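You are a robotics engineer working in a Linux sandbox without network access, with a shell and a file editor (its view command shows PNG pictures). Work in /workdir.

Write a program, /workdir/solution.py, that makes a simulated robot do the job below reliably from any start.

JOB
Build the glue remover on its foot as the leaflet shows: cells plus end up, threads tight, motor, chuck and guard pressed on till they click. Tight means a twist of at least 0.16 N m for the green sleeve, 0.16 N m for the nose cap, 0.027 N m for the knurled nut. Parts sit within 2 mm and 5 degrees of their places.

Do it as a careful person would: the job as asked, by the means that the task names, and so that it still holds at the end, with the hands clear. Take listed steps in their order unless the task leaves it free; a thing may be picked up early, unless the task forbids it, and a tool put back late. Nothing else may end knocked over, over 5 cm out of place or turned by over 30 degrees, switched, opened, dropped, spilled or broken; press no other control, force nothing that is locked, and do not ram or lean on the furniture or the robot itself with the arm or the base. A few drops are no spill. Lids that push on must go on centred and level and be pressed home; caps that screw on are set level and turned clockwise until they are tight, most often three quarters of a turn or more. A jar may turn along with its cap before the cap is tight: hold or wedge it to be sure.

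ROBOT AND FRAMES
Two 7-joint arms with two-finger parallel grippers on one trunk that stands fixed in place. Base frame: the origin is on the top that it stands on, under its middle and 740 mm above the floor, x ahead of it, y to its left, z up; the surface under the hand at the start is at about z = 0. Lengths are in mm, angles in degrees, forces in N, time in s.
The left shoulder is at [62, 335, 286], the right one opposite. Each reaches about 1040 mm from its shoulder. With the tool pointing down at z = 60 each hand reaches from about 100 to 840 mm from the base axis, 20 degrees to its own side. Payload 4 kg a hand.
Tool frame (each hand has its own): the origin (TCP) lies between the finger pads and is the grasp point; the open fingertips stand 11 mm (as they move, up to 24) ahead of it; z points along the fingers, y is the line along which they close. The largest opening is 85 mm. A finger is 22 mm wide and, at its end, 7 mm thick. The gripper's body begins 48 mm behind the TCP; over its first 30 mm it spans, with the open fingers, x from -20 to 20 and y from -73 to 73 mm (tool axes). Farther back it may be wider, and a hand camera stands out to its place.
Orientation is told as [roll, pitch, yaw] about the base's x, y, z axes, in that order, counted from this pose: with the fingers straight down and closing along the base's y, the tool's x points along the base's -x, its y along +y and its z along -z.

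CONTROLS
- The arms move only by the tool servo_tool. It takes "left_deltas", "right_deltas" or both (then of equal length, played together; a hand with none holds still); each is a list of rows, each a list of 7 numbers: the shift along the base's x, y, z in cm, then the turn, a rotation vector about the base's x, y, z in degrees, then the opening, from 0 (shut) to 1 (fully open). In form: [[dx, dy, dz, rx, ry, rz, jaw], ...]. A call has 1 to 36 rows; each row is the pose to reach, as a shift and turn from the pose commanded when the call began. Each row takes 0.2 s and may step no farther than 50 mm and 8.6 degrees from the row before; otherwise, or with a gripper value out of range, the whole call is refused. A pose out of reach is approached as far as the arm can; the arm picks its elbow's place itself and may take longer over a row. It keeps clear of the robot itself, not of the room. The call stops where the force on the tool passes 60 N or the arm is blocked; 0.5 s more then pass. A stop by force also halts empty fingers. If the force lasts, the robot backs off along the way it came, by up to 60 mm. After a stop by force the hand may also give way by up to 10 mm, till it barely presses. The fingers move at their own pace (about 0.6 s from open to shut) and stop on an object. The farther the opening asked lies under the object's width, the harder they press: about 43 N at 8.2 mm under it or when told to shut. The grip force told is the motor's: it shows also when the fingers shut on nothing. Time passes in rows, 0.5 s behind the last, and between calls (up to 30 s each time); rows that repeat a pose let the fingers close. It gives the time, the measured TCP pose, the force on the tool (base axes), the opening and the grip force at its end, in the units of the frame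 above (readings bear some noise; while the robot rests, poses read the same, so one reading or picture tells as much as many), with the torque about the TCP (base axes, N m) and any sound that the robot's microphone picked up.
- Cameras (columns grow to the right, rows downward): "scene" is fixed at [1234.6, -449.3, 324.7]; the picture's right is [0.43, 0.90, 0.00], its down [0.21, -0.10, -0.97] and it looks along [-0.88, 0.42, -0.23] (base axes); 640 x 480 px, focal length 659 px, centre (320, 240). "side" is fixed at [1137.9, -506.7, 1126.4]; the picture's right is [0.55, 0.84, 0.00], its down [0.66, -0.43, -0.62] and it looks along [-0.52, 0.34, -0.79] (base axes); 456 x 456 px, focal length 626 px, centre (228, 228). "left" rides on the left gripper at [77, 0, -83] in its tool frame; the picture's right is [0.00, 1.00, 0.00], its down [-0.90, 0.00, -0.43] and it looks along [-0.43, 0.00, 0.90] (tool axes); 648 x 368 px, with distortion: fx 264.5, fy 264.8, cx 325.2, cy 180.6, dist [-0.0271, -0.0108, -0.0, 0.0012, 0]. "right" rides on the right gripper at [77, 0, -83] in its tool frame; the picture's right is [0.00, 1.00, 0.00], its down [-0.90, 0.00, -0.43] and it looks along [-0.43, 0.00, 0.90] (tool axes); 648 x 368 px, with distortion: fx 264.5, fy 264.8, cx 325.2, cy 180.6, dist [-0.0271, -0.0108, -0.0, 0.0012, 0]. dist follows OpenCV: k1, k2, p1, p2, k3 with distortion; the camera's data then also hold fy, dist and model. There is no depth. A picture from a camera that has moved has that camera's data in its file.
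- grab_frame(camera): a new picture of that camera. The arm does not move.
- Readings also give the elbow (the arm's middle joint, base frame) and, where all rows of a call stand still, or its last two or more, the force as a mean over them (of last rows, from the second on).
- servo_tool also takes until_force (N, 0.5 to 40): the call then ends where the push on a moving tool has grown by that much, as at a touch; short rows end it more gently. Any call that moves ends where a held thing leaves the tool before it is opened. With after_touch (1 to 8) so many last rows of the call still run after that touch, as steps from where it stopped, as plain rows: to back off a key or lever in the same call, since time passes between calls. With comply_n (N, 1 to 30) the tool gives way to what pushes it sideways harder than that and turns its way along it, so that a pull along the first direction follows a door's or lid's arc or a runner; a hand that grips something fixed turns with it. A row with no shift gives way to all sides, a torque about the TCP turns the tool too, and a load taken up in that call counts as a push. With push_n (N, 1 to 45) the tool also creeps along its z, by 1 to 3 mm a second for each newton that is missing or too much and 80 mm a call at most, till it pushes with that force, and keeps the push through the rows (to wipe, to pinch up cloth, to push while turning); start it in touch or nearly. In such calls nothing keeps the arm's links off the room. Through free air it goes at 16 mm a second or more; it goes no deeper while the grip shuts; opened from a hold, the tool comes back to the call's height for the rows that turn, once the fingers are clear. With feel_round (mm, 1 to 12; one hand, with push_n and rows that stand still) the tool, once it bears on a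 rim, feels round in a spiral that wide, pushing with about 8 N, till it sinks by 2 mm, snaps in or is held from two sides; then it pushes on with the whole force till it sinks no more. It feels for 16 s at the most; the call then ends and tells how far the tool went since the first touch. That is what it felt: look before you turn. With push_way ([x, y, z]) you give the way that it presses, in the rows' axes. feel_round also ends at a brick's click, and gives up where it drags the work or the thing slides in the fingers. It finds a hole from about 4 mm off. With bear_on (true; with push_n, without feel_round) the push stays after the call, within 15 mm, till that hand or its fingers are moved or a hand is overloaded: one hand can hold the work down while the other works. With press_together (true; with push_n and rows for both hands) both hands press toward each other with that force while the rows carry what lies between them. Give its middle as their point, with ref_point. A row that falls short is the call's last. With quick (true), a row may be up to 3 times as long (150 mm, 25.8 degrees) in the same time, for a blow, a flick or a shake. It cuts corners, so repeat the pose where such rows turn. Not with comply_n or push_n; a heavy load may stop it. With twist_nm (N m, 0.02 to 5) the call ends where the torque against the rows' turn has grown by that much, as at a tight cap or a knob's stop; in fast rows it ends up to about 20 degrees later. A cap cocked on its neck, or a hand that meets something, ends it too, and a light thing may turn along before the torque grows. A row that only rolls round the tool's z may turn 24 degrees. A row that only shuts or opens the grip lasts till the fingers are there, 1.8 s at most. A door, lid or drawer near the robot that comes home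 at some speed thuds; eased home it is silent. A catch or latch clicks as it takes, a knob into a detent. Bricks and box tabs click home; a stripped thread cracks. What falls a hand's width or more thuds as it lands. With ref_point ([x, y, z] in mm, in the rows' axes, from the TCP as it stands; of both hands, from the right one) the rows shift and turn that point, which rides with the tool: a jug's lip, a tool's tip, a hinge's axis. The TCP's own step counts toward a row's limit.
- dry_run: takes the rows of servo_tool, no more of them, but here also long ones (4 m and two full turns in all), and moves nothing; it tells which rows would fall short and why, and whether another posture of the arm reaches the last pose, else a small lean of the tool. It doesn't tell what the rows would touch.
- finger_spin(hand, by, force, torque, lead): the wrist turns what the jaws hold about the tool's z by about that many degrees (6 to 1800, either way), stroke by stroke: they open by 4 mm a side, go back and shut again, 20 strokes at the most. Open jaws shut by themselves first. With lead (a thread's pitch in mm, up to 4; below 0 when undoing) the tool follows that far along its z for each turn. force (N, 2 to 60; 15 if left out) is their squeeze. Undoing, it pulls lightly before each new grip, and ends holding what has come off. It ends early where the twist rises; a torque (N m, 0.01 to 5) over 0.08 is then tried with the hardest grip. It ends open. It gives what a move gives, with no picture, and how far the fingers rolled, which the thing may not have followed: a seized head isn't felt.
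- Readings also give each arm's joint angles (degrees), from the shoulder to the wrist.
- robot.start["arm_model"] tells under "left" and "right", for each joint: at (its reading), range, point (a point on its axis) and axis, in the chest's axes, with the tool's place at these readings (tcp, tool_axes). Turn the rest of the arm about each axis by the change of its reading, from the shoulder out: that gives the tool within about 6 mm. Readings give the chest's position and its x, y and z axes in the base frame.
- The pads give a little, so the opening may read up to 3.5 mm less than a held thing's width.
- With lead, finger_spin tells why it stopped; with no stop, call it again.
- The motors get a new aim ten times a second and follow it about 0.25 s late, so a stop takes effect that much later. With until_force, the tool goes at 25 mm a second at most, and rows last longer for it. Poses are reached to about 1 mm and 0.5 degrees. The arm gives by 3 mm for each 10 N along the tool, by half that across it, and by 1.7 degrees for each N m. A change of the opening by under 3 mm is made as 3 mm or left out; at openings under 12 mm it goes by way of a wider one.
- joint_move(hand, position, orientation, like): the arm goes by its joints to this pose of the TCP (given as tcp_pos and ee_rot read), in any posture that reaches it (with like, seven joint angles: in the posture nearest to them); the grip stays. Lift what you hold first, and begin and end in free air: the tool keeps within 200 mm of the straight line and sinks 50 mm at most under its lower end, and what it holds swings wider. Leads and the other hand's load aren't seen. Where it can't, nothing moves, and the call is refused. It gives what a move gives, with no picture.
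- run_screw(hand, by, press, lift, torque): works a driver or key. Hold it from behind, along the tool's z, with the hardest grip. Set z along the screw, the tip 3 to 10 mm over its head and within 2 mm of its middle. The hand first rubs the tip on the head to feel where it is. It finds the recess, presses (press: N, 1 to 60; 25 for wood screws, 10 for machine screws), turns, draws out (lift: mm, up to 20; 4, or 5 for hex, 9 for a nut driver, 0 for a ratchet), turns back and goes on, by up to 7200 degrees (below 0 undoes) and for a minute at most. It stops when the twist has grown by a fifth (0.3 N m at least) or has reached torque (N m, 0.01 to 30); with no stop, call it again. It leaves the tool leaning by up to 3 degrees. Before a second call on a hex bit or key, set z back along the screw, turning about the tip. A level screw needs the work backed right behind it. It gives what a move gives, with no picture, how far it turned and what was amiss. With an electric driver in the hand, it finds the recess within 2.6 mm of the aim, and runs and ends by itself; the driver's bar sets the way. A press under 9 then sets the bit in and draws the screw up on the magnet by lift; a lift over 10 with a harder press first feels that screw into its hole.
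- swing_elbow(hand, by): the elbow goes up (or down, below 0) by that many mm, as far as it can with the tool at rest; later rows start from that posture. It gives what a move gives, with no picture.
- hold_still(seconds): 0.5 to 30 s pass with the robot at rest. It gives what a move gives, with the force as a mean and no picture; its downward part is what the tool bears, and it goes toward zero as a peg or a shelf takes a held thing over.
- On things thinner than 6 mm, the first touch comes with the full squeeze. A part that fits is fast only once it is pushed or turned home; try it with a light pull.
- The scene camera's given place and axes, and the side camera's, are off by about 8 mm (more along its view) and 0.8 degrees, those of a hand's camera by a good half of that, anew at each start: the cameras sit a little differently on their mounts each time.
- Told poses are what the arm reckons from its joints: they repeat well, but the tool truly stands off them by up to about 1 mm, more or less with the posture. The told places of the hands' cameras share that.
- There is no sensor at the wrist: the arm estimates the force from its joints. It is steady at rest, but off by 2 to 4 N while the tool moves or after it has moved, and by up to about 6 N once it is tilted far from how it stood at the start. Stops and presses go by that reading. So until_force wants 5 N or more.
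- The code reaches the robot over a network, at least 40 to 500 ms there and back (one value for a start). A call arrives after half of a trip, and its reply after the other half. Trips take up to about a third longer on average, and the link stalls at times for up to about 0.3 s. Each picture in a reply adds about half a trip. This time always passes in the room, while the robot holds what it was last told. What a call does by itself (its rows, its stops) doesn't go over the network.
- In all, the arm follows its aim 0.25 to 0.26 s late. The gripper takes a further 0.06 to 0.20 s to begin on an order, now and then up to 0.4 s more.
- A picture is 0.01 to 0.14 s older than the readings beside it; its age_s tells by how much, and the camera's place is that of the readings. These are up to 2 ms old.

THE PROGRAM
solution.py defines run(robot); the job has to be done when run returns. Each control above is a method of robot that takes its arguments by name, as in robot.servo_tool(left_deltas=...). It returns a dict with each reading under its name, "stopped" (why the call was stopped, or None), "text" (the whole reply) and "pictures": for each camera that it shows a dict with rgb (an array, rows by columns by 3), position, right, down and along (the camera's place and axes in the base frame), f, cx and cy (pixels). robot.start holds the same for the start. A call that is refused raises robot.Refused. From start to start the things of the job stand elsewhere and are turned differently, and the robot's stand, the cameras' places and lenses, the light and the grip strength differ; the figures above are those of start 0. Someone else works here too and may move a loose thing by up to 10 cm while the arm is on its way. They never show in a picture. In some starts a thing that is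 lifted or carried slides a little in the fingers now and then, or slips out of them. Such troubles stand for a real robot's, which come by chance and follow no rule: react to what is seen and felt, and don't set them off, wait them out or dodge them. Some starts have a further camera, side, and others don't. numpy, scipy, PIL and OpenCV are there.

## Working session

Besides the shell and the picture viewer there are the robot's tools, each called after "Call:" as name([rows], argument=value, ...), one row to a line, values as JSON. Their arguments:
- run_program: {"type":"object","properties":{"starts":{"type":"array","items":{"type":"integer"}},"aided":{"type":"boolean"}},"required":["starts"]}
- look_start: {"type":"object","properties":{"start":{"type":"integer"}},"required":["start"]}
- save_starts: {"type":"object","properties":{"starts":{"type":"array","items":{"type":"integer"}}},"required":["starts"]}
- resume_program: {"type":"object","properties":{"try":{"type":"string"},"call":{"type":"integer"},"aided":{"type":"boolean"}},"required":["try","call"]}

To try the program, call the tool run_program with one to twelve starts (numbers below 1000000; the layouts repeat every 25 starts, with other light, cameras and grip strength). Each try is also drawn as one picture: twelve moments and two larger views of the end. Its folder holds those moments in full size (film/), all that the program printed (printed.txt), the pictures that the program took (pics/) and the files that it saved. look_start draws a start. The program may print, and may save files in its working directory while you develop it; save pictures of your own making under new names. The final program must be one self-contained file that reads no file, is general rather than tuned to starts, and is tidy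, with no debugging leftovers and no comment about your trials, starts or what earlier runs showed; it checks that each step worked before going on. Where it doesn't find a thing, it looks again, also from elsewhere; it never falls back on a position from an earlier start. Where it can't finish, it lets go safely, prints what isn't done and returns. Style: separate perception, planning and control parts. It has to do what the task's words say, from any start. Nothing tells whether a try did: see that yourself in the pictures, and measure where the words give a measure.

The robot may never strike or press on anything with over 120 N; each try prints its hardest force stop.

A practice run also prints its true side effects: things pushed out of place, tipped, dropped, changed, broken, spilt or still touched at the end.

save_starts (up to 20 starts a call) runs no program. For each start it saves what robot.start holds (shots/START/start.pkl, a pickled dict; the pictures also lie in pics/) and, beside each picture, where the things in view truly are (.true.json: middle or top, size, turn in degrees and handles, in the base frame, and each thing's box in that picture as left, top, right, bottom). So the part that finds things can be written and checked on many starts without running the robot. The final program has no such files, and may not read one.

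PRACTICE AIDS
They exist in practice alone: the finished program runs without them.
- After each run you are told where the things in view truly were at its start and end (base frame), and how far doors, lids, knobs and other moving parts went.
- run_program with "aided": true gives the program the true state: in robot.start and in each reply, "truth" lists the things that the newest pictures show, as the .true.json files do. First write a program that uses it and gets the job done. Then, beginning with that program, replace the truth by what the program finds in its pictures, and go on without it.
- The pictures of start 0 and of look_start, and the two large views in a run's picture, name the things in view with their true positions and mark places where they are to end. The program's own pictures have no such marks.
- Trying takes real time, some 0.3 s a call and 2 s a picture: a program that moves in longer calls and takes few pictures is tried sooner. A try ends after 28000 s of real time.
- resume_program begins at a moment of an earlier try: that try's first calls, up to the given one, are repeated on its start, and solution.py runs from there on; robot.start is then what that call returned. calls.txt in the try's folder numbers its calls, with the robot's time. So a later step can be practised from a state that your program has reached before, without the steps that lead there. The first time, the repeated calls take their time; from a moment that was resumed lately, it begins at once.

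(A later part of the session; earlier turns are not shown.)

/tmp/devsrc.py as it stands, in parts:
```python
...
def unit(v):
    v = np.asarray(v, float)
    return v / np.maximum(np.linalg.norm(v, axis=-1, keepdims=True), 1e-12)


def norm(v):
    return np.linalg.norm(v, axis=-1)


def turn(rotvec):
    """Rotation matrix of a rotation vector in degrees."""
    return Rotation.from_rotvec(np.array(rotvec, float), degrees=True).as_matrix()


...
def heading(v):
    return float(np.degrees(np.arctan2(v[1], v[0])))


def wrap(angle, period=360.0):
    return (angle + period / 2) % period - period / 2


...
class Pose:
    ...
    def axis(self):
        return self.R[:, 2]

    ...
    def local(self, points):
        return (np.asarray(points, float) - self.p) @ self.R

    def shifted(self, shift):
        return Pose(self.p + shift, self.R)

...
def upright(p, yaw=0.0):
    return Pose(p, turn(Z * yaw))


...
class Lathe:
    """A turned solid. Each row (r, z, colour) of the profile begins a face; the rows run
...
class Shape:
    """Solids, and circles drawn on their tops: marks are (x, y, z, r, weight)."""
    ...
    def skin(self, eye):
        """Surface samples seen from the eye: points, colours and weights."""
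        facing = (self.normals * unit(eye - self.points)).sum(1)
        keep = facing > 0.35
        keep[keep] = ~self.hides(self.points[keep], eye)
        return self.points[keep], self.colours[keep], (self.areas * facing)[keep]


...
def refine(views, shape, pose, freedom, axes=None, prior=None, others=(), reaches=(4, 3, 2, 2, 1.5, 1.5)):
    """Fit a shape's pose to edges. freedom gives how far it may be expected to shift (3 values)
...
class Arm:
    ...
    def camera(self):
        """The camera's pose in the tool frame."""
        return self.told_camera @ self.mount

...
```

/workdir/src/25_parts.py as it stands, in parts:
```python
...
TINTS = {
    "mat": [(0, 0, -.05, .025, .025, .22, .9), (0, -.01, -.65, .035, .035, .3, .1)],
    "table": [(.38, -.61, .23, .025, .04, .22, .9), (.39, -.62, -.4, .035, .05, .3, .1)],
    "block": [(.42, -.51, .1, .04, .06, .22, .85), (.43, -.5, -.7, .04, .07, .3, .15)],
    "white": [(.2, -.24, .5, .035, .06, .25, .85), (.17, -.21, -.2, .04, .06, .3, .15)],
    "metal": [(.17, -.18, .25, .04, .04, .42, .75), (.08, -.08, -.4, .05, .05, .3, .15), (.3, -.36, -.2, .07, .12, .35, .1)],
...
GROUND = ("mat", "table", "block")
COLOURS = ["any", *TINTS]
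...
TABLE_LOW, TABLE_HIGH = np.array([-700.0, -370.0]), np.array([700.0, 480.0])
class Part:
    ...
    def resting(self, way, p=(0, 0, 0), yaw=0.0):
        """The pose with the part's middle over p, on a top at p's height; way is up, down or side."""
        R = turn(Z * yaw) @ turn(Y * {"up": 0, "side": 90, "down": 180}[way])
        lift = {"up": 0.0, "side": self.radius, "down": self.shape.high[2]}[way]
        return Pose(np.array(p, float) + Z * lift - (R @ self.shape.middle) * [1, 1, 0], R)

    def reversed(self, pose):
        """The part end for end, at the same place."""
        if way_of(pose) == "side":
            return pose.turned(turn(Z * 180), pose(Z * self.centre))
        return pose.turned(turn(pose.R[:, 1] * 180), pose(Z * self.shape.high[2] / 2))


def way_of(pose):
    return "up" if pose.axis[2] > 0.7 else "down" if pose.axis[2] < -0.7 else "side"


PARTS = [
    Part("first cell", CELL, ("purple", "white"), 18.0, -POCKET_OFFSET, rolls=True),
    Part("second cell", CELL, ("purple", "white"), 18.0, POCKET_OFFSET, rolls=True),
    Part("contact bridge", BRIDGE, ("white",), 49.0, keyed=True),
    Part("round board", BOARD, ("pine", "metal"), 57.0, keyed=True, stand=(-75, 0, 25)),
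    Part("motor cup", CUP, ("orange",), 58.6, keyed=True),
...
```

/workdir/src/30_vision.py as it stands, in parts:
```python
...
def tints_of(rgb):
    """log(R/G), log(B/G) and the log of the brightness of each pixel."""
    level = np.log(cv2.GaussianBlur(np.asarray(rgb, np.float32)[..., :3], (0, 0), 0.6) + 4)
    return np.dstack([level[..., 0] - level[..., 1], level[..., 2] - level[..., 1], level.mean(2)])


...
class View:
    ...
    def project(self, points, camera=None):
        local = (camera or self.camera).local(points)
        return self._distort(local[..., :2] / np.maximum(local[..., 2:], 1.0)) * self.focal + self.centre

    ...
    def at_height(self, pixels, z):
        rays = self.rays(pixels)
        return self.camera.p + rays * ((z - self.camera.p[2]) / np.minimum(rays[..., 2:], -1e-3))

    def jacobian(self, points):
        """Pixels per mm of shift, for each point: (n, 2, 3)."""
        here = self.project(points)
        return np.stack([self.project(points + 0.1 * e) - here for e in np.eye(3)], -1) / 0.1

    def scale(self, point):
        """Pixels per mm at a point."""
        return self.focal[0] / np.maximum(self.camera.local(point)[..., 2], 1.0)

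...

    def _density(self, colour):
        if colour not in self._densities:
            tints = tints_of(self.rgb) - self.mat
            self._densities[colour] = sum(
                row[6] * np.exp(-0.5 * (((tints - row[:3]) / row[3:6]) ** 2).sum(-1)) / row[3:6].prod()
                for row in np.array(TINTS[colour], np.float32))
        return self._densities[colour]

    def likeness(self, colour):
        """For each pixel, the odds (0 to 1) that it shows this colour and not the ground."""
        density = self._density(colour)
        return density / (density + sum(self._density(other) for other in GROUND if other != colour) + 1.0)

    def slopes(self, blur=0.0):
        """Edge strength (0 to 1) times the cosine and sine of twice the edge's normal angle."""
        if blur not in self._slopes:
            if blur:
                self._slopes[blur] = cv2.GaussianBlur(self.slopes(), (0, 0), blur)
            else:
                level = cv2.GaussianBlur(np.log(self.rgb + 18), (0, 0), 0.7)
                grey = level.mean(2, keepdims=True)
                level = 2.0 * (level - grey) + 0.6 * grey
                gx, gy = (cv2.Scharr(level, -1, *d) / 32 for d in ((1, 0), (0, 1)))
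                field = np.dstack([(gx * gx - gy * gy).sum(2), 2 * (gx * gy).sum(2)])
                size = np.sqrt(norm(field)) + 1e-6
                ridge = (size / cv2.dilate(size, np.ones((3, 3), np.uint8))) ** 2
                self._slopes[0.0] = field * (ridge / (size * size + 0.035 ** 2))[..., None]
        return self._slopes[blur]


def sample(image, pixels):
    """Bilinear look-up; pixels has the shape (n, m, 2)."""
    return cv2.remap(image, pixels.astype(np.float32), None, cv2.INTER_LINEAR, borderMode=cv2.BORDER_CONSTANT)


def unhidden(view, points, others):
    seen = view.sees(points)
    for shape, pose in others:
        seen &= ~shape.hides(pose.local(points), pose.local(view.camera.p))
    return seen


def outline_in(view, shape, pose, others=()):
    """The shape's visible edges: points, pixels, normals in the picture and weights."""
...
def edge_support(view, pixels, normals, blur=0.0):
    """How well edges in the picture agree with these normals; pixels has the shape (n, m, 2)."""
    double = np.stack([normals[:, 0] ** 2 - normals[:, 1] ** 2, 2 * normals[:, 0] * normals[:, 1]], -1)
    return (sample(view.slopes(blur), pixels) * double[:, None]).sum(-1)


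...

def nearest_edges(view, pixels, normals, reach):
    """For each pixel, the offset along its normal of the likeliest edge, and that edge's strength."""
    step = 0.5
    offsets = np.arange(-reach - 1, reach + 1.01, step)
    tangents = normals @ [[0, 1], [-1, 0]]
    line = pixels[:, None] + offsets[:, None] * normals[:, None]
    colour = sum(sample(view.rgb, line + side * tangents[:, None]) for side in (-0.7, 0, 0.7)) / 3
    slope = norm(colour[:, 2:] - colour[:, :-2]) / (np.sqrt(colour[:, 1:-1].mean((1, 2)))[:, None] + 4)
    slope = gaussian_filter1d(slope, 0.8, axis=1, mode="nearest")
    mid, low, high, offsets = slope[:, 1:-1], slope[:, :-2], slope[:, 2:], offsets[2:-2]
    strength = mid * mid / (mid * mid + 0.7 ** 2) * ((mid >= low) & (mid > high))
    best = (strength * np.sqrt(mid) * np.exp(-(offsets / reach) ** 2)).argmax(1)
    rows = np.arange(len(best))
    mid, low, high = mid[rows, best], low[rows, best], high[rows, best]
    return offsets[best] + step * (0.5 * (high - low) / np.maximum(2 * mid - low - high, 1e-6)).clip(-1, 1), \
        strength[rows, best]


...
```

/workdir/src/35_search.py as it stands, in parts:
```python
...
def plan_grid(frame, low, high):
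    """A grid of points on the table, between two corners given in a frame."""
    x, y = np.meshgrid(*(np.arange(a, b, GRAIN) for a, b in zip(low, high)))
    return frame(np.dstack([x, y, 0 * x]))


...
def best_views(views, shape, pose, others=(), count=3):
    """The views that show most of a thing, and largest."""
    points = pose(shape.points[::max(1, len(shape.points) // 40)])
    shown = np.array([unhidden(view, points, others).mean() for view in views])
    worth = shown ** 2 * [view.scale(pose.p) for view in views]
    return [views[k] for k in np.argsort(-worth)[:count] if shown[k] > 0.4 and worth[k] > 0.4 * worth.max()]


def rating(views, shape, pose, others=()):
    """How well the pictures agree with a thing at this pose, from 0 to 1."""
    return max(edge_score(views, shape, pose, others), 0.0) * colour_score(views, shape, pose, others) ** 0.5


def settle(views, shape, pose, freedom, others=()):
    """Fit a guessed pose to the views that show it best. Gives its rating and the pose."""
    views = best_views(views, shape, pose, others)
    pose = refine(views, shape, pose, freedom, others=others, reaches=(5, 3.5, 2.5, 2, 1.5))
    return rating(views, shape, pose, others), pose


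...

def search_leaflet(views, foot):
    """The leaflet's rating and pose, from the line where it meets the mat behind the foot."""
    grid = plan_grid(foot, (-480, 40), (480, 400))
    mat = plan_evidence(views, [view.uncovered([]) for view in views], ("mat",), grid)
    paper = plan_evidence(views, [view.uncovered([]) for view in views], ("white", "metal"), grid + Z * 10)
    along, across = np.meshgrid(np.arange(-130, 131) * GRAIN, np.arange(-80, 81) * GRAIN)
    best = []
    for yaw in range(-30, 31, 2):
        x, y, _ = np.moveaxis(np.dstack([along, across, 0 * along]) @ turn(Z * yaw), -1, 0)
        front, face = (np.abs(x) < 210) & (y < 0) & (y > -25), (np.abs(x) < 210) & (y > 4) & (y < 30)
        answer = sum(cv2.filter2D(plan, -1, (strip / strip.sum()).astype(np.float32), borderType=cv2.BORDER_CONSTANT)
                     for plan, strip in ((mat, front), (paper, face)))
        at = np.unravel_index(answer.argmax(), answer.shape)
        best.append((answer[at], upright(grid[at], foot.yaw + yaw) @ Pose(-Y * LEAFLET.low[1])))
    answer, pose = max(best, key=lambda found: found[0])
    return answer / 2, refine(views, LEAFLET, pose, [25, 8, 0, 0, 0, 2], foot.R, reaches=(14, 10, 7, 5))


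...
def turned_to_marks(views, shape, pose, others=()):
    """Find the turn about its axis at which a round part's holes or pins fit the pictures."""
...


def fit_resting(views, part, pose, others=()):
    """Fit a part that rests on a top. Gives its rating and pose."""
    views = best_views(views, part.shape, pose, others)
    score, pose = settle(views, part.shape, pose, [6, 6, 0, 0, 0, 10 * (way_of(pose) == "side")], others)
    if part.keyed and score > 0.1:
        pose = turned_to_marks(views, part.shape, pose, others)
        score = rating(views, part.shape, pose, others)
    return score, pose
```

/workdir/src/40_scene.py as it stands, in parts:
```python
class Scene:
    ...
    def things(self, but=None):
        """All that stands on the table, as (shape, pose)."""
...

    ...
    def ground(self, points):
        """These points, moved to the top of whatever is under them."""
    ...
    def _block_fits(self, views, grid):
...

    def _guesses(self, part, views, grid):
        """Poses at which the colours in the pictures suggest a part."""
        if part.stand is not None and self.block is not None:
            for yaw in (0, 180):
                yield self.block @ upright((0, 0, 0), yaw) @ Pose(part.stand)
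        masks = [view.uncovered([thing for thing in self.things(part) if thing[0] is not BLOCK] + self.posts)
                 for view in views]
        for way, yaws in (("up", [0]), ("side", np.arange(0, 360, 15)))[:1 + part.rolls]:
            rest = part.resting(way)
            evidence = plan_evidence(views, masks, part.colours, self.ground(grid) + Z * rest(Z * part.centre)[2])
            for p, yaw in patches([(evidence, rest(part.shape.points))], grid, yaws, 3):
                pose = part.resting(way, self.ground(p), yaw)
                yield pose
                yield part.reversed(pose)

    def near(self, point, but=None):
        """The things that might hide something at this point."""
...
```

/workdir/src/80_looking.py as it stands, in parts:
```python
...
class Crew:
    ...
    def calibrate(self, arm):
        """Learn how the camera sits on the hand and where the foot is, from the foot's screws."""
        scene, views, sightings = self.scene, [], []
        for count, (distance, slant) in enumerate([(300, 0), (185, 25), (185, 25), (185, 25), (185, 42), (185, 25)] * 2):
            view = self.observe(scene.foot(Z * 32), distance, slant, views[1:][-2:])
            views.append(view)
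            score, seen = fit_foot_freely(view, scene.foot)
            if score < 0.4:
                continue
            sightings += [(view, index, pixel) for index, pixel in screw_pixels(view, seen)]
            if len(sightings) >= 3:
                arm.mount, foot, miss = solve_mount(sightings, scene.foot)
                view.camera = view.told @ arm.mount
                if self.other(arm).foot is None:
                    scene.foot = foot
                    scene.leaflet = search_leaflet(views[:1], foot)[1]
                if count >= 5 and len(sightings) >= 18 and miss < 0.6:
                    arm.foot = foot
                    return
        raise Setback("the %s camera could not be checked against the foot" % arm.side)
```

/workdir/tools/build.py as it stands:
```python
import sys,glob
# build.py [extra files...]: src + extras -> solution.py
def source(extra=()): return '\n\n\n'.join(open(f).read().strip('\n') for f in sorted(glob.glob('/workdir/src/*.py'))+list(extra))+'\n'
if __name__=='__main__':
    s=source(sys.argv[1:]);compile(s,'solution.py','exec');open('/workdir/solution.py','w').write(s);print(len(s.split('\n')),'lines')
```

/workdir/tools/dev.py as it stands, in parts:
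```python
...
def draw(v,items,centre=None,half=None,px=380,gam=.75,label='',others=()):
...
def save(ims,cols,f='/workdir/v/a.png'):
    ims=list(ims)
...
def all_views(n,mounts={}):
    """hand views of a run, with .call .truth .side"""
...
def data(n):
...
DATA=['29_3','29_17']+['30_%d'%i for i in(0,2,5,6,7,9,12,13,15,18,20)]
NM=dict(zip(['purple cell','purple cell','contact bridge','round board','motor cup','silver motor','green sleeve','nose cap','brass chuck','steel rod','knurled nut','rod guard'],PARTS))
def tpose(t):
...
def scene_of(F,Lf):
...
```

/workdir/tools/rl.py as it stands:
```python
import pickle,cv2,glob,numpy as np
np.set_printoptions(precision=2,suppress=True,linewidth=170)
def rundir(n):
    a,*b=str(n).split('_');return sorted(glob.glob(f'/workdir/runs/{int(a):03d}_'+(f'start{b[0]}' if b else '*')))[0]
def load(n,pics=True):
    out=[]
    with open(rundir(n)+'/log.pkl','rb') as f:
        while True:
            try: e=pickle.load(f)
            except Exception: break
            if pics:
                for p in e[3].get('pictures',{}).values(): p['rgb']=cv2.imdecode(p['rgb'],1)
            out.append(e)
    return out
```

View /workdir/v/a.png

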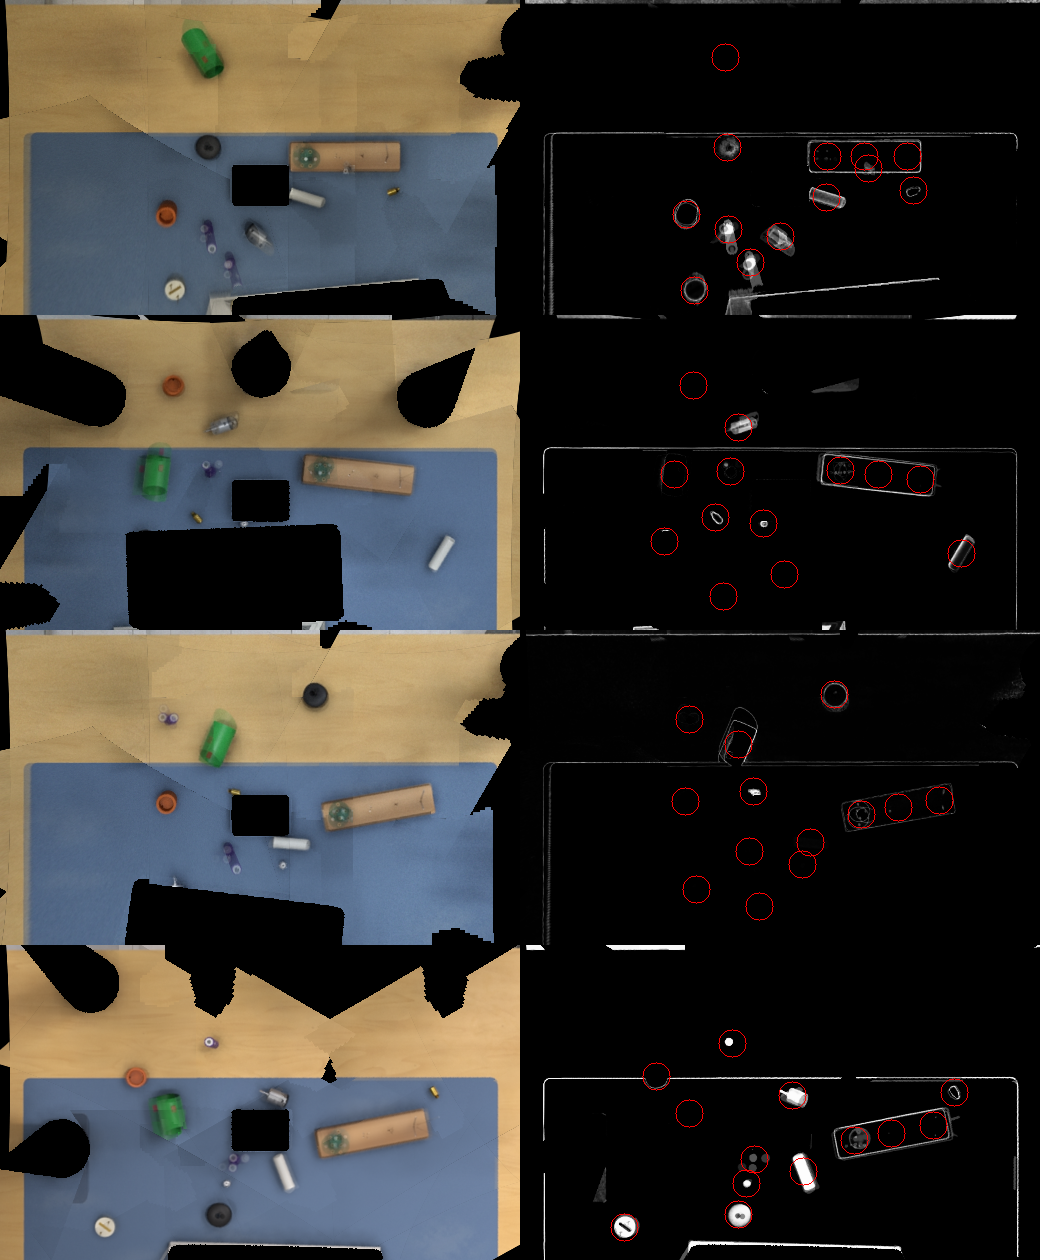

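```bash
cd /workdir; python3 - <<'E'
p='/workdir/src/30_vision.py';s=open(p).read()
a=s.index("    def _density(");b=s.index("    def slopes(")
s=s[:a]+'''    def _density(self, colour):
        """How likely each pixel's tint is for a colour, and a level under which it hardly is."""
        if colour not in self._densities:
            tints, rows = tints_of(self.rgb) - self.mat, np.array(TINTS[colour], np.float32)
            peaks = rows[:, 6] / rows[:, 3:6].prod(1)
            density = sum(peak * np.exp(-0.5 * (((tints - row[:3]) / row[3:6]) ** 2).sum(-1))
                          for peak, row in zip(peaks, rows))
            self._densities[colour] = density, 0.012 * (rows[:, 6] @ peaks)
        return self._densities[colour]

    def likeness(self, colour):
        """For each pixel, the odds (0 to 1) that it shows this colour and not the ground."""
        density, floor = self._density(colour)
        return density / (density + floor + sum(self._density(other)[0] for other in GROUND if other != colour))

    def bareness(self):
        """For each pixel, the odds that it shows the ground."""
        density = sum(self._density(colour)[0] for colour in GROUND)
        return density / (density + 3.0)

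'''+s[b:]
s=s.replace('''def nearest_edges(''','''def surround_score(views, shape, pose, others=()):
    """The share of bare ground just outside a thing's silhouette."""
    got, total = 0.5, 1.0
    for view in views:
        pixels = view.project(pose(shape.points))
        hull = cv2.convexHull(pixels.astype(np.float32))[:, 0]
        edges = np.roll(hull, -1, 0) - hull
        lengths = np.r_[0, np.cumsum(norm(edges))]
        ticks = np.linspace(0, lengths[-1], 48, endpoint=False)
        k = np.searchsorted(lengths, ticks, "right") - 1
        ring = hull[k] + unit(edges[k]) * (ticks - lengths[k])[:, None] \\
            + unit(edges[k]) @ [[0, -1], [1, 0]] * (2.5 + 1.5 * view.scale(pose.p))
        seen = unhidden(view, view.at_height(ring, pose(shape.points)[:, 2].min() + 1), others)
        got += sample(view.bareness(), ring[None])[0] @ seen
        total += seen.sum()
    return got / total


def seek(views, shape, pose, span, yaws=(0,), others=()):
    """Slide and turn a pose on the table to where edges and colours roughly agree."""
    shifts = np.array(list(itertools.product(np.linspace(-span, span, 13), np.linspace(-span, span, 13), [0])))
    options = []
    for yaw in yaws:
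        turned, score = pose.turned(turn(Z * yaw), pose(shape.middle)), -0.01 * norm(shifts) / span
        for view in views:
            points, pixels, normals, weights = outline_in(view, shape, turned, others)
            if len(points):
                moved = pixels[:, None] + (view.jacobian(points) @ shifts.T).transpose(0, 2, 1)
                score = score + 2 * weights @ edge_support(view, moved, normals, 1.5) / weights.sum()
            points, colours, weights = shape.skin(turned.local(view.camera.p))
            for colour in set(colours) - {COLOURS.index("any")}:
                own = np.flatnonzero(colours == colour)[::3]
                moved = view.project(turned(points[own])[:, None] + shifts)
                score = score + weights[own] @ sample(view.likeness(COLOURS[colour]), moved) * 3 / weights.sum()
        options.append((score.max(), turned.shifted(shifts[score.argmax()])))
    return max(options, key=lambda option: option[0])[1]


def nearest_edges(''')
open(p,'w').write(s)
p='/workdir/src/35_search.py';s=open(p).read()
s=s.replace('''    views = best_views(views, part.shape, pose, others)
    score, pose = settle(views, part.shape, pose, [6, 6, 0, 0, 0, 10 * (way_of(pose) == "side")], others)
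    if part.keyed and score > 0.1:
        pose = turned_to_marks(views, part.shape, pose, others)
        score = rating(views, part.shape, pose, others)
    return score, pose
''','''    shape, lying = part.shape, way_of(pose) == "side"
    views = best_views(views, shape, pose, others)
    if span:
        pose = seek(views, shape, pose, span, (-18, -9, 0, 9, 18) if lying else (0,), others)
    score, pose = settle(views, shape, pose, [6, 6, 0, 0, 0, 10 * lying], others)
    if part.keyed and score > 0.1:
        pose = turned_to_marks(views, shape, pose, others)
        score = rating(views, shape, pose, others)
    return score * (0.3 + 0.7 * surround_score(views, shape, pose, others)), pose
''').replace("def fit_resting(views, part, pose, others=()):","def fit_resting(views, part, pose, others=(), span=0.0):")
s=s.replace('''def search_leaflet(views, foot):
    """The leaflet's rating and pose, from the line where it meets the mat behind the foot."""
''','''def search_leaflet(views, foot):
    """The leaflet's rating and pose, from the line where it meets the mat behind the foot."""
''')
open(p,'w').write(s)
p='/workdir/src/25_parts.py';s=open(p).read()
s=s.replace('("purple", "white")','("purple",)');open(p,'w').write(s)
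p='/workdir/src/80_looking.py';s=open(p).read()
s=s.replace("                    scene.leaflet = search_leaflet(views[:1], foot)[1]\n","");open(p,'w').write(s)
p='/workdir/src/40_scene.py';s=open(p).read()
s=s.replace('''                pose = part.resting(way, self.ground(p), yaw)
                yield pose
                yield part.reversed(pose)
''','''                yield part.resting(way, self.ground(p), yaw)
''');open(p,'w').write(s)
E
cat > /tmp/t8.py <<'E'
exec(open('tools/dev.py').read())
from lay import things
ORDER=sorted(PARTS,key=lambda p:-p.shape.areas.sum())
for n in DATA[int(sys.argv[1])::2]:
    t0=time.time();V,F,Lf=data(n);V=[v for v in V if v.tag=='survey'];T=things(int(n[3:]));r,Lf=search_leaflet(V,F);L=[t for t in T if t['name']=='leaflet'][0];S=scene_of(F,Lf);grid=plan_grid(F,TABLE_LOW+15,[685,300])
    fits=sorted(S._block_fits(V,grid),key=lambda f:-f[0]);S.block=fits[0][1];out='%s leaf %.2f %.0f'%(n,r,norm(Lf.p[:2]-L['centre'][:2]))
    for part in ORDER:
        fits=sorted((fit_resting(V,part,g,S.near(g.p,part),min(12,part.shape.reach/2)) for g in S._guesses(part,V,grid)),key=lambda f:-f[0])
        tp=[tpose(t)[1] for t in T if t['name'] in NM and NM[t['name']].shape is part.shape]
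        ok=[min(norm(f[1](Z*part.centre)-q(Z*part.centre))+100*(abs(f[1].axis@q.axis)<.9) for q in tp)<7 for f in fits]
        good=[f for f,o in zip(fits,ok) if o];bad=[f for f,o in zip(fits,ok) if not o]
        out+=' %s %.0f/%.0f%s'%(part.name.split()[-1][:4],100*good[0][0] if good else -1,100*bad[0][0] if bad else 0,'!' if not good or not ok[0] else '')
        if good: S.loose[part]=good[0][1]
    print(out,round(time.time()-t0),flush=True)
E
python3 /tmp/t8.py 0 > /tmp/o0 & python3 /tmp/t8.py 1 > /tmp/o1; wait; cat /tmp/o0 /tmp/o1
```

```text
29_3 leaf 0.95 3 slee 61/18 guar 66/24 cap 56/9 cup 64/0 moto 54/12 brid 55/10 boar 67/27 cell 64/21 cell 55/21 chuc 44/18 nut 39/24 rod 12/49! 14
30_0 leaf 0.96 3 slee 60/20 guar 63/22 cap 64/15 cup 62/0 moto 59/14 brid 52/12 boar 62/26 cell 74/20 cell 64/19 chuc 31/11 nut 40/22 rod 24/36! 14
30_5 leaf 0.95 3 slee 52/10 guar 63/18 cap 64/11 cup 53/0 moto 57/13 brid 61/4 boar 64/23 cell 56/17 cell 55/17 chuc 41/17 nut 35/29 rod 23/38! 14
30_7 leaf 0.91 3 slee 67/16 guar 61/22 cap 66/10 cup 58/0 moto 49/12 brid 58/9 boar 66/28 cell 65/23 cell 61/23 chuc 42/14 nut 46/34 rod 22/45! 14
30_12 leaf 0.96 3 slee 65/17 guar 61/19 cap 66/9 cup 62/0 moto 50/11 brid 60/5 boar 61/26 cell 62/26 cell 62/26 chuc -1/33! nut 45/33 rod 14/40! 16
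30_15 leaf 0.96 7 slee 63/14 guar 65/23 cap 64/13 cup 60/0 moto 51/20 brid 63/6 boar 60/27 cell 64/21 cell 54/21 chuc 45/16 nut -1/33! rod 15/36! 16
30_20 leaf 0.94 4 slee 67/15 guar 67/22 cap 63/8 cup 62/0 moto 48/13 brid 51/4 boar 63/30 cell 66/21 cell 59/21 chuc 44/11 nut 45/32 rod 18/47! 14
29_17 leaf 0.95 2 slee 53/11 guar 71/15 cap 66/6 cup 51/0 moto 44/17 brid 62/0 boar 66/26 cell 60/26 cell 50/26 chuc 41/17 nut 30/31! rod 25/43! 14
30_2 leaf 0.95 5 slee 59/10 guar 64/13 cap 55/7 cup 59/0 moto 48/11 brid 53/9 boar 61/27 cell 59/14 cell 40/14 chuc 31/6 nut 31/31! rod 25/34! 15
30_6 leaf 0.96 4 slee 61/15 guar 61/16 cap 63/15 cup 57/0 moto 54/13 brid 58/9 boar 68/23 cell 61/27 cell 58/24 chuc 41/14 nut 36/27 rod 20/38! 14
30_9 leaf 0.95 11 slee 62/9 guar 61/24 cap 57/7 cup 60/12 moto 42/12 brid 54/7 boar 59/35 cell 67/17 cell 56/17 chuc -1/40! nut 44/30 rod 20/33! 14
30_13 leaf 0.96 3 slee 52/11 guar 67/19 cap 62/11 cup 59/0 moto 53/14 brid 57/5 boar 64/33 cell 61/17 cell 61/17 chuc 42/20 nut 16/17! rod 19/37! 13
30_18 leaf 0.94 2 slee 58/20 guar 74/37 cap 56/10 cup 65/0 moto 46/36 brid 60/7 boar 68/28 cell 69/26 cell 60/11 chuc 38/12 nut 42/32 rod 13/60! 14
```

```bash
cd /workdir; cat > /tmp/t10.py <<'E'
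exec(open('tools/dev.py').read())
import pickle
R={}
for n in DATA[int(sys.argv[1])::2]:
    A,F,Lf=data(n);r,Lf=search_leaflet([v for v in A if v.tag=='survey'],F)
    for part in PARTS:
        V=[v for v in A if v.tag==part.name]
        if len(V)<2: continue
        S=scene_of(F,Lf);c=V[1].camera.p+V[1].camera.axis*165;T=[t for t in V[1].truth if t['name']!='leaflet']
        me=min((t for t in T if t['name'] in NM and NM[t['name']].shape is part.shape),key=lambda t:norm(c-t['centre']),default=None)
        if me is None or not any(t['name']==me['name'] and norm(np.array(t['centre'])-me['centre'])<2 for t in V[0].truth): print(n,part.name,'moved');continue
        for t in T:
            if t['name']=='parts block': S.block=tpose(t)[1]
            elif t is not me: S.loose[PARTS[part is PARTS[0]] if t['name']=='purple cell' else NM[t['name']]]=tpose(t)[1]
        q=tpose(me)[1];grid=plan_grid(upright(q.p*[1,1,0]),(-140,-140),(140,140))
        fits=sorted((fit_resting(V,part,g,S.near(g.p,part),min(12,part.shape.reach/2)) for g in S._guesses(part,V,grid)),key=lambda f:-f[0])
        ok=[norm(f[1](Z*part.centre)-q(Z*part.centre))+100*(abs(f[1].axis@q.axis)<.9)<7 for f in fits]
        good=[f for f,o in zip(fits,ok) if o];bad=[f for f,o in zip(fits,ok) if not o]
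        e=[n,good[0][0] if good else -1,bad[0][0] if bad else 0]
        if good:
            g=good[0][1];h=fit_resting(V,part,part.reversed(g),S.near(g.p,part),3);a,b=(good[0],h) if g.axis@q.axis>0 else (h,good[0])
            e+=[a[0]-b[0],norm((a[1](part.shape.middle)-q(part.shape.middle))[:2]),wrap(a[1].yaw-q.yaw,180) if part.keyed else wrap(heading(a[1].axis)-heading(q.axis)) if way_of(q)=='side' else 0]
        R.setdefault(part.name.split()[-1],[]).append(e+[0]*(6-len(e)))
pickle.dump(R,open('/tmp/r%s.pkl'%sys.argv[1],'wb'))
E
cat > /tmp/t10b.py <<'E'
import pickle,numpy as np
A,B=(pickle.load(open('/tmp/r%d.pkl'%i,'rb')) for i in(0,1))
for k in A:
    e=A[k]+B[k];print(k)
    if k=='cell': print('     ',[x[0] for x in e[::2]]);e=e[::2]
    for j,(nm,m) in enumerate((('true',100),('false',100),('flip',100),('dist',10),('yaw',1))):
        if j<4 or any(x[5] for x in e): print('  %5s'%nm,' '.join('%4.0f'%(x[j+1]*m) for x in e))
E
python3 /tmp/t10.py 0 & python3 /tmp/t10.py 1; wait; python3 /tmp/t10b.py
```

```text
30_2 brass chuck moved
30_13 green sleeve moved
cell
      ['29_3', '30_0', '30_5', '30_7', '30_12', '30_15', '30_20', '29_17', '30_2', '30_6', '30_9', '30_13', '30_18']
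   true   70   72   69   72   71   71   75   64   68   68   70   67   68
  false   26   11   10   26   10   12   12   20   15   11   13   10   13
   flip   10   35   20   11   17   18   12    8   19   17   23   22   22
   dist    3    2   11    8    4    8   15   12   21    8   10    9    4
bridge
   true   67   71   71   70   70   50   64   65   72   70   66   64   68
  false    6    9    3    5    5   12    2    7    4    5    6    3    3
   flip   37   41   39   36   40   25   37   45   41   40   29   33   33
   dist   11    7   12    5    1    8    4   10   24    7    6    5    9
    yaw    0    1   -0   -0   -0    0    0    0    1    0   -0   -0   -0
board
   true   70   76   74   74   78   71   72   71   72   72   72   75   76
  false   29   28   26   23   29   24   28   22   28   26   25   30   29
   flip   -6   -5   -4   -4   -4   -4   -3   -3   -5   -4   -4   -3   -5
   dist    8    6   15    9    8    6   12    6   21   13    7    5    4
    yaw    0    0   -0   -0   -0   -0    0    0    1   -0   -0   -1    0
cup
   true   67   63   66   68   73   64   73   61   72   66   64   67   61
  false    6    7    0    0    0    0    0    9    0    0    7    0    0
   flip    1    9    3    4    8    8    7    6    9    9   -0    6   -1
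   dist    7   10   14   13    8    6   11   11   17    6    6   13    9
    yaw    0    1   -0    2   -1    1   -0    1   -0   -0   -0    0   -0
motor
   true   55   71   60   66   62   34   61   65   64   60   54   68   60
  false   11   15   15   18   15   18   29    8   18   19   14   13   18
   flip   23   31   23   30   29   21   27   28   26   27   21   33   28
   dist   12    2    7    3    9    9   15   17   26   11    3   16    4
    yaw    0    0   -1   -1   -0    0   -0   -1    1   -0    0    0    1
sleeve
   true   65   65   66   65   70   40   66   54   73   58   68   63
  false   10   12   13   14   13   26   11   12   16   14   13   14
   flip    7    8    9    8    7   22   11   10   13    8   13    8
   dist    8    9   18   15    6    8   17    4   20    7   10    6
    yaw   -0   -1    0   -0    0   -0    1    0    0   -0    0    0
cap
   true   64   70   70   70   68   66   67   58   69   64   67   69   65
  false    0    0    0    0    0    0    0    0    0    0    0    0    0
   flip   40   42   40   50   40   41   39   33   40   39   41   42   38
   dist    9   11    6    1    8    4   15   13   25   11    9    9    3
chuck
   true   61   58   63   45 -100   64   58   64   60 -100   64   60
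  false    9   10   16   20   58   21   13   20    9   60   10   16
   flip   33   24   33   15    0   28   26   29   34    0   31   32
   dist    2    6   13    5    0    5   15    7    5    0    7    4
    yaw   -1   -1   -1   -1    0    1    1   -0    1    0   -0    1
rod
   true   31   40   47   49   47   41   44   29   43   36   22   43   18
  false   29   34   28   45   26   25   30   24   25   41   43   26   29
   flip    4    0    0   -0   -0   -0   -0   -8    0   -0   -0    0   -4
   dist    2    3   18    8    4    7   21    9   26   19   11   12   10
nut
   true   40   50   43   51   53 -100   47   44   50   50   45 -100   49
  false   27   36   33   36   32   50   34   27   22   33   32   10   28
   flip   13   18   11   16   17    0   12   24   14   20   15    0   21
   dist    4    7   22    3    7    0   13   12   31   10    2    0    3
guard
   true   52   51   47   49   56   55   53   51   41   49   43   56   45
  false   14   14   13   12   14   20   18   16   17   21   16   19   19
   flip    5    4    7    7   10    5    5    2   11    1    4    6   12
   dist    8   10    4    5   13    7   25   14   20   11    4   11    9
    yaw    1    0   -0   -2   -1    0   -0    1    0    1   -0   -1   -1
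```

```bash
cd /workdir; cat > /tmp/t11.py <<'E'
exec(open('tools/dev.py').read())
ims=[]
for n,nm in [('30_12','brass chuck'),('30_9','brass chuck'),('30_15','knurled nut'),('30_13','knurled nut'),('30_6','rod guard'),('29_17','rod guard'),('30_0','rod guard'),('30_9','rod guard'),('30_9','steel rod')]:
    A,F,Lf=data(n);V=[v for v in A if v.tag==nm];t=[t for t in V[1].truth if t['name']==nm][0];s,q=tpose(t);print(n,t['centre'],t['tilt'],t['yaw'],t['foot_top_z'])
    for v in V: ims.append(draw(v,[(s,q)] if nm!='rod guard' else [],q(s.middle),max(22,s.reach*1.15),px=290,gam=1,label=n))
save(ims,6)
E
python3 /tmp/t11.py
```

```text
30_12 [605.0, -247.0, 6.0] 90 -141.0 [-2.0, 13.0]
30_9 [653.0, 82.0, 6.0] 90 74.0 [0.0, 12.0]
30_15 [573.0, 81.0, 7.0] 90 -1.0 [-3.0, 17.0]
30_13 [543.0, -53.0, 20.0] 0 92.0 [14.0, 26.0]
30_6 [480.0, 39.0, 10.0] 90 -150.0 [0.0, 20.0]
29_17 [371.0, -362.0, 10.0] 90 121.0 [0.0, 20.0]
30_0 [446.0, 48.0, 10.0] 90 -21.0 [0.0, 20.0]
30_9 [539.0, -21.0, 10.0] 90 -85.0 [0.0, 20.0]
30_9 [280.0, 64.0, 28.0] 2 170.0 [3.0, 53.0]
```

View /workdir/v/a.png

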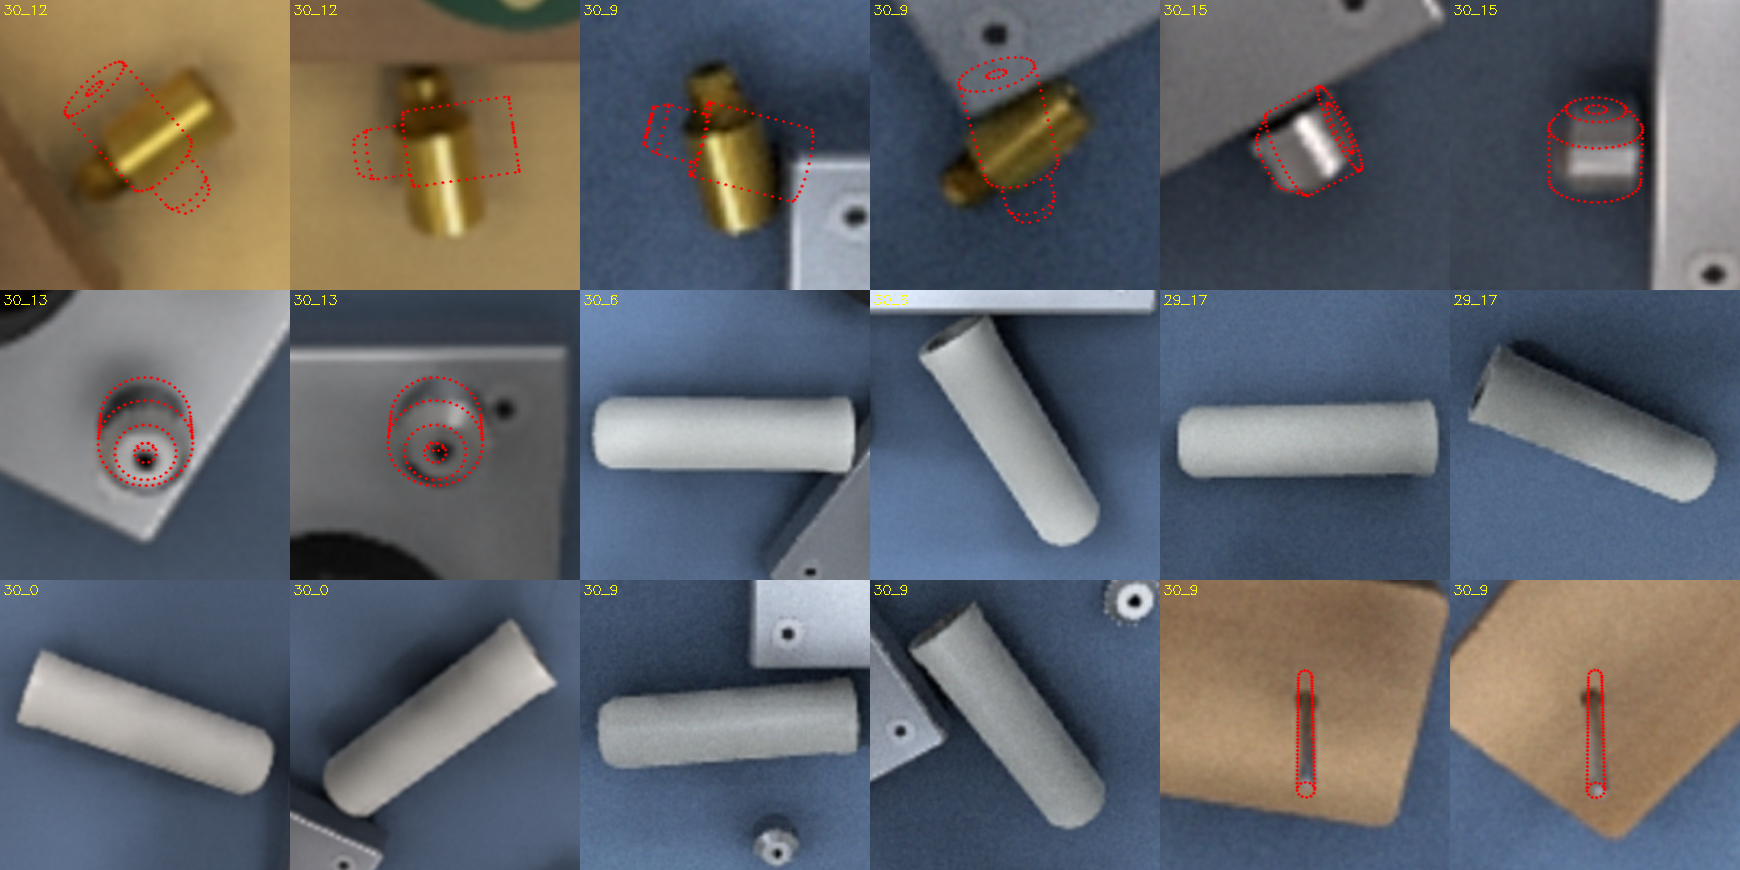

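```bash
cd /workdir
cat > /tmp/t12.py <<'E'
exec(open('tools/dev.py').read())
def guard(x):
    a,b,c,d,e,f,g,h=x
    return Shape([Lathe([(g,0,'white'),(a,0,'white'),(a,h,'white'),(c,b,'white'),(c,f-e,'white'),(d,f,'white'),(0,f,'white'),(0,68,'black'),(g,68,'black')])],spacing=1.2)
def sleeve(x):
    a,b,c,d,e,f=x
    return Shape([Lathe([(e,0,'green'),(a,0,'green'),(a,b,'green'),(c,b,'green'),(c,d,'green'),(f,d,'green')])],spacing=2)
for nm,make,x in(('rod guard',guard,[10.1,5,9.3,7.3,2.3,70,7.5,.8]),('green sleeve',sleeve,[23.05,72,21.75,78,21,20.3]))[int(sys.argv[1]):][:1]:
    part=NM[nm];D=[]
    for n in DATA:
        A,F,Lf=data(n);V=[v for v in A if v.tag==nm];t=[t for t in V[1].truth if t['name']==nm][0]
        for v in V:
            if v.scale(np.array(t['centre']))>1.3 and [u for u in v.truth if u['name']==nm and u['centre']==t['centre']]: D.append([v,tpose(t)[1]])
    x=np.array(x,float)
    def sc(x,fit):
        s=make(x);tot=0
        for d in D:
            if fit: d[1]=refine([d[0]],s,d[1],[3,3,.7,.5,.5,3],reaches=(3,2,1.5))
            _,px,nn,w=outline_in(d[0],s,d[1]);tot+=w@edge_support(d[0],px[:,None],nn)[:,0]/w.sum()
        return tot/len(D)
    for st in(.4,.3,.2,.1,.1):
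        b=sc(x,1)
        for k in range(len(x)):
            for sg in(1,-1,1,-1):
                y=x.copy();y[k]+=sg*st*(3 if k==1 and make is guard else 1);c=sc(y,0)
                if c>b: b,x=c,y
        print(nm,x,round(b,3),flush=True)
E
python3 /tmp/t12.py 0 >/tmp/o0 & python3 /tmp/t12.py 1; wait; cat /tmp/o0
```

```text
green sleeve [23.05 72.   21.35 78.   20.6  19.5 ] 0.681
green sleeve [22.75 72.   21.35 77.7  20.3  18.9 ] 0.696
green sleeve [22.55 71.8  20.95 77.7  20.1  18.5 ] 0.692
green sleeve [22.45 71.7  20.75 77.5  19.9  18.3 ] 0.688
green sleeve [22.35 71.6  20.55 77.3  19.7  18.1 ] 0.689
rod guard [10.5  7.4  9.7  8.1  3.1 70.   7.5  0.4] 0.553
rod guard [10.8  9.2 10.   8.1  3.1 70.   7.5 -0.2] 0.785
rod guard [10.8  9.8 10.2  8.3  3.1 70.   7.3 -0.2] 0.801
rod guard [10.8 10.1 10.2  8.5  3.  70.1  7.3 -0.1] 0.803
rod guard [10.8  9.8 10.3  8.7  3.  70.2  7.3 -0.1] 0.802
```

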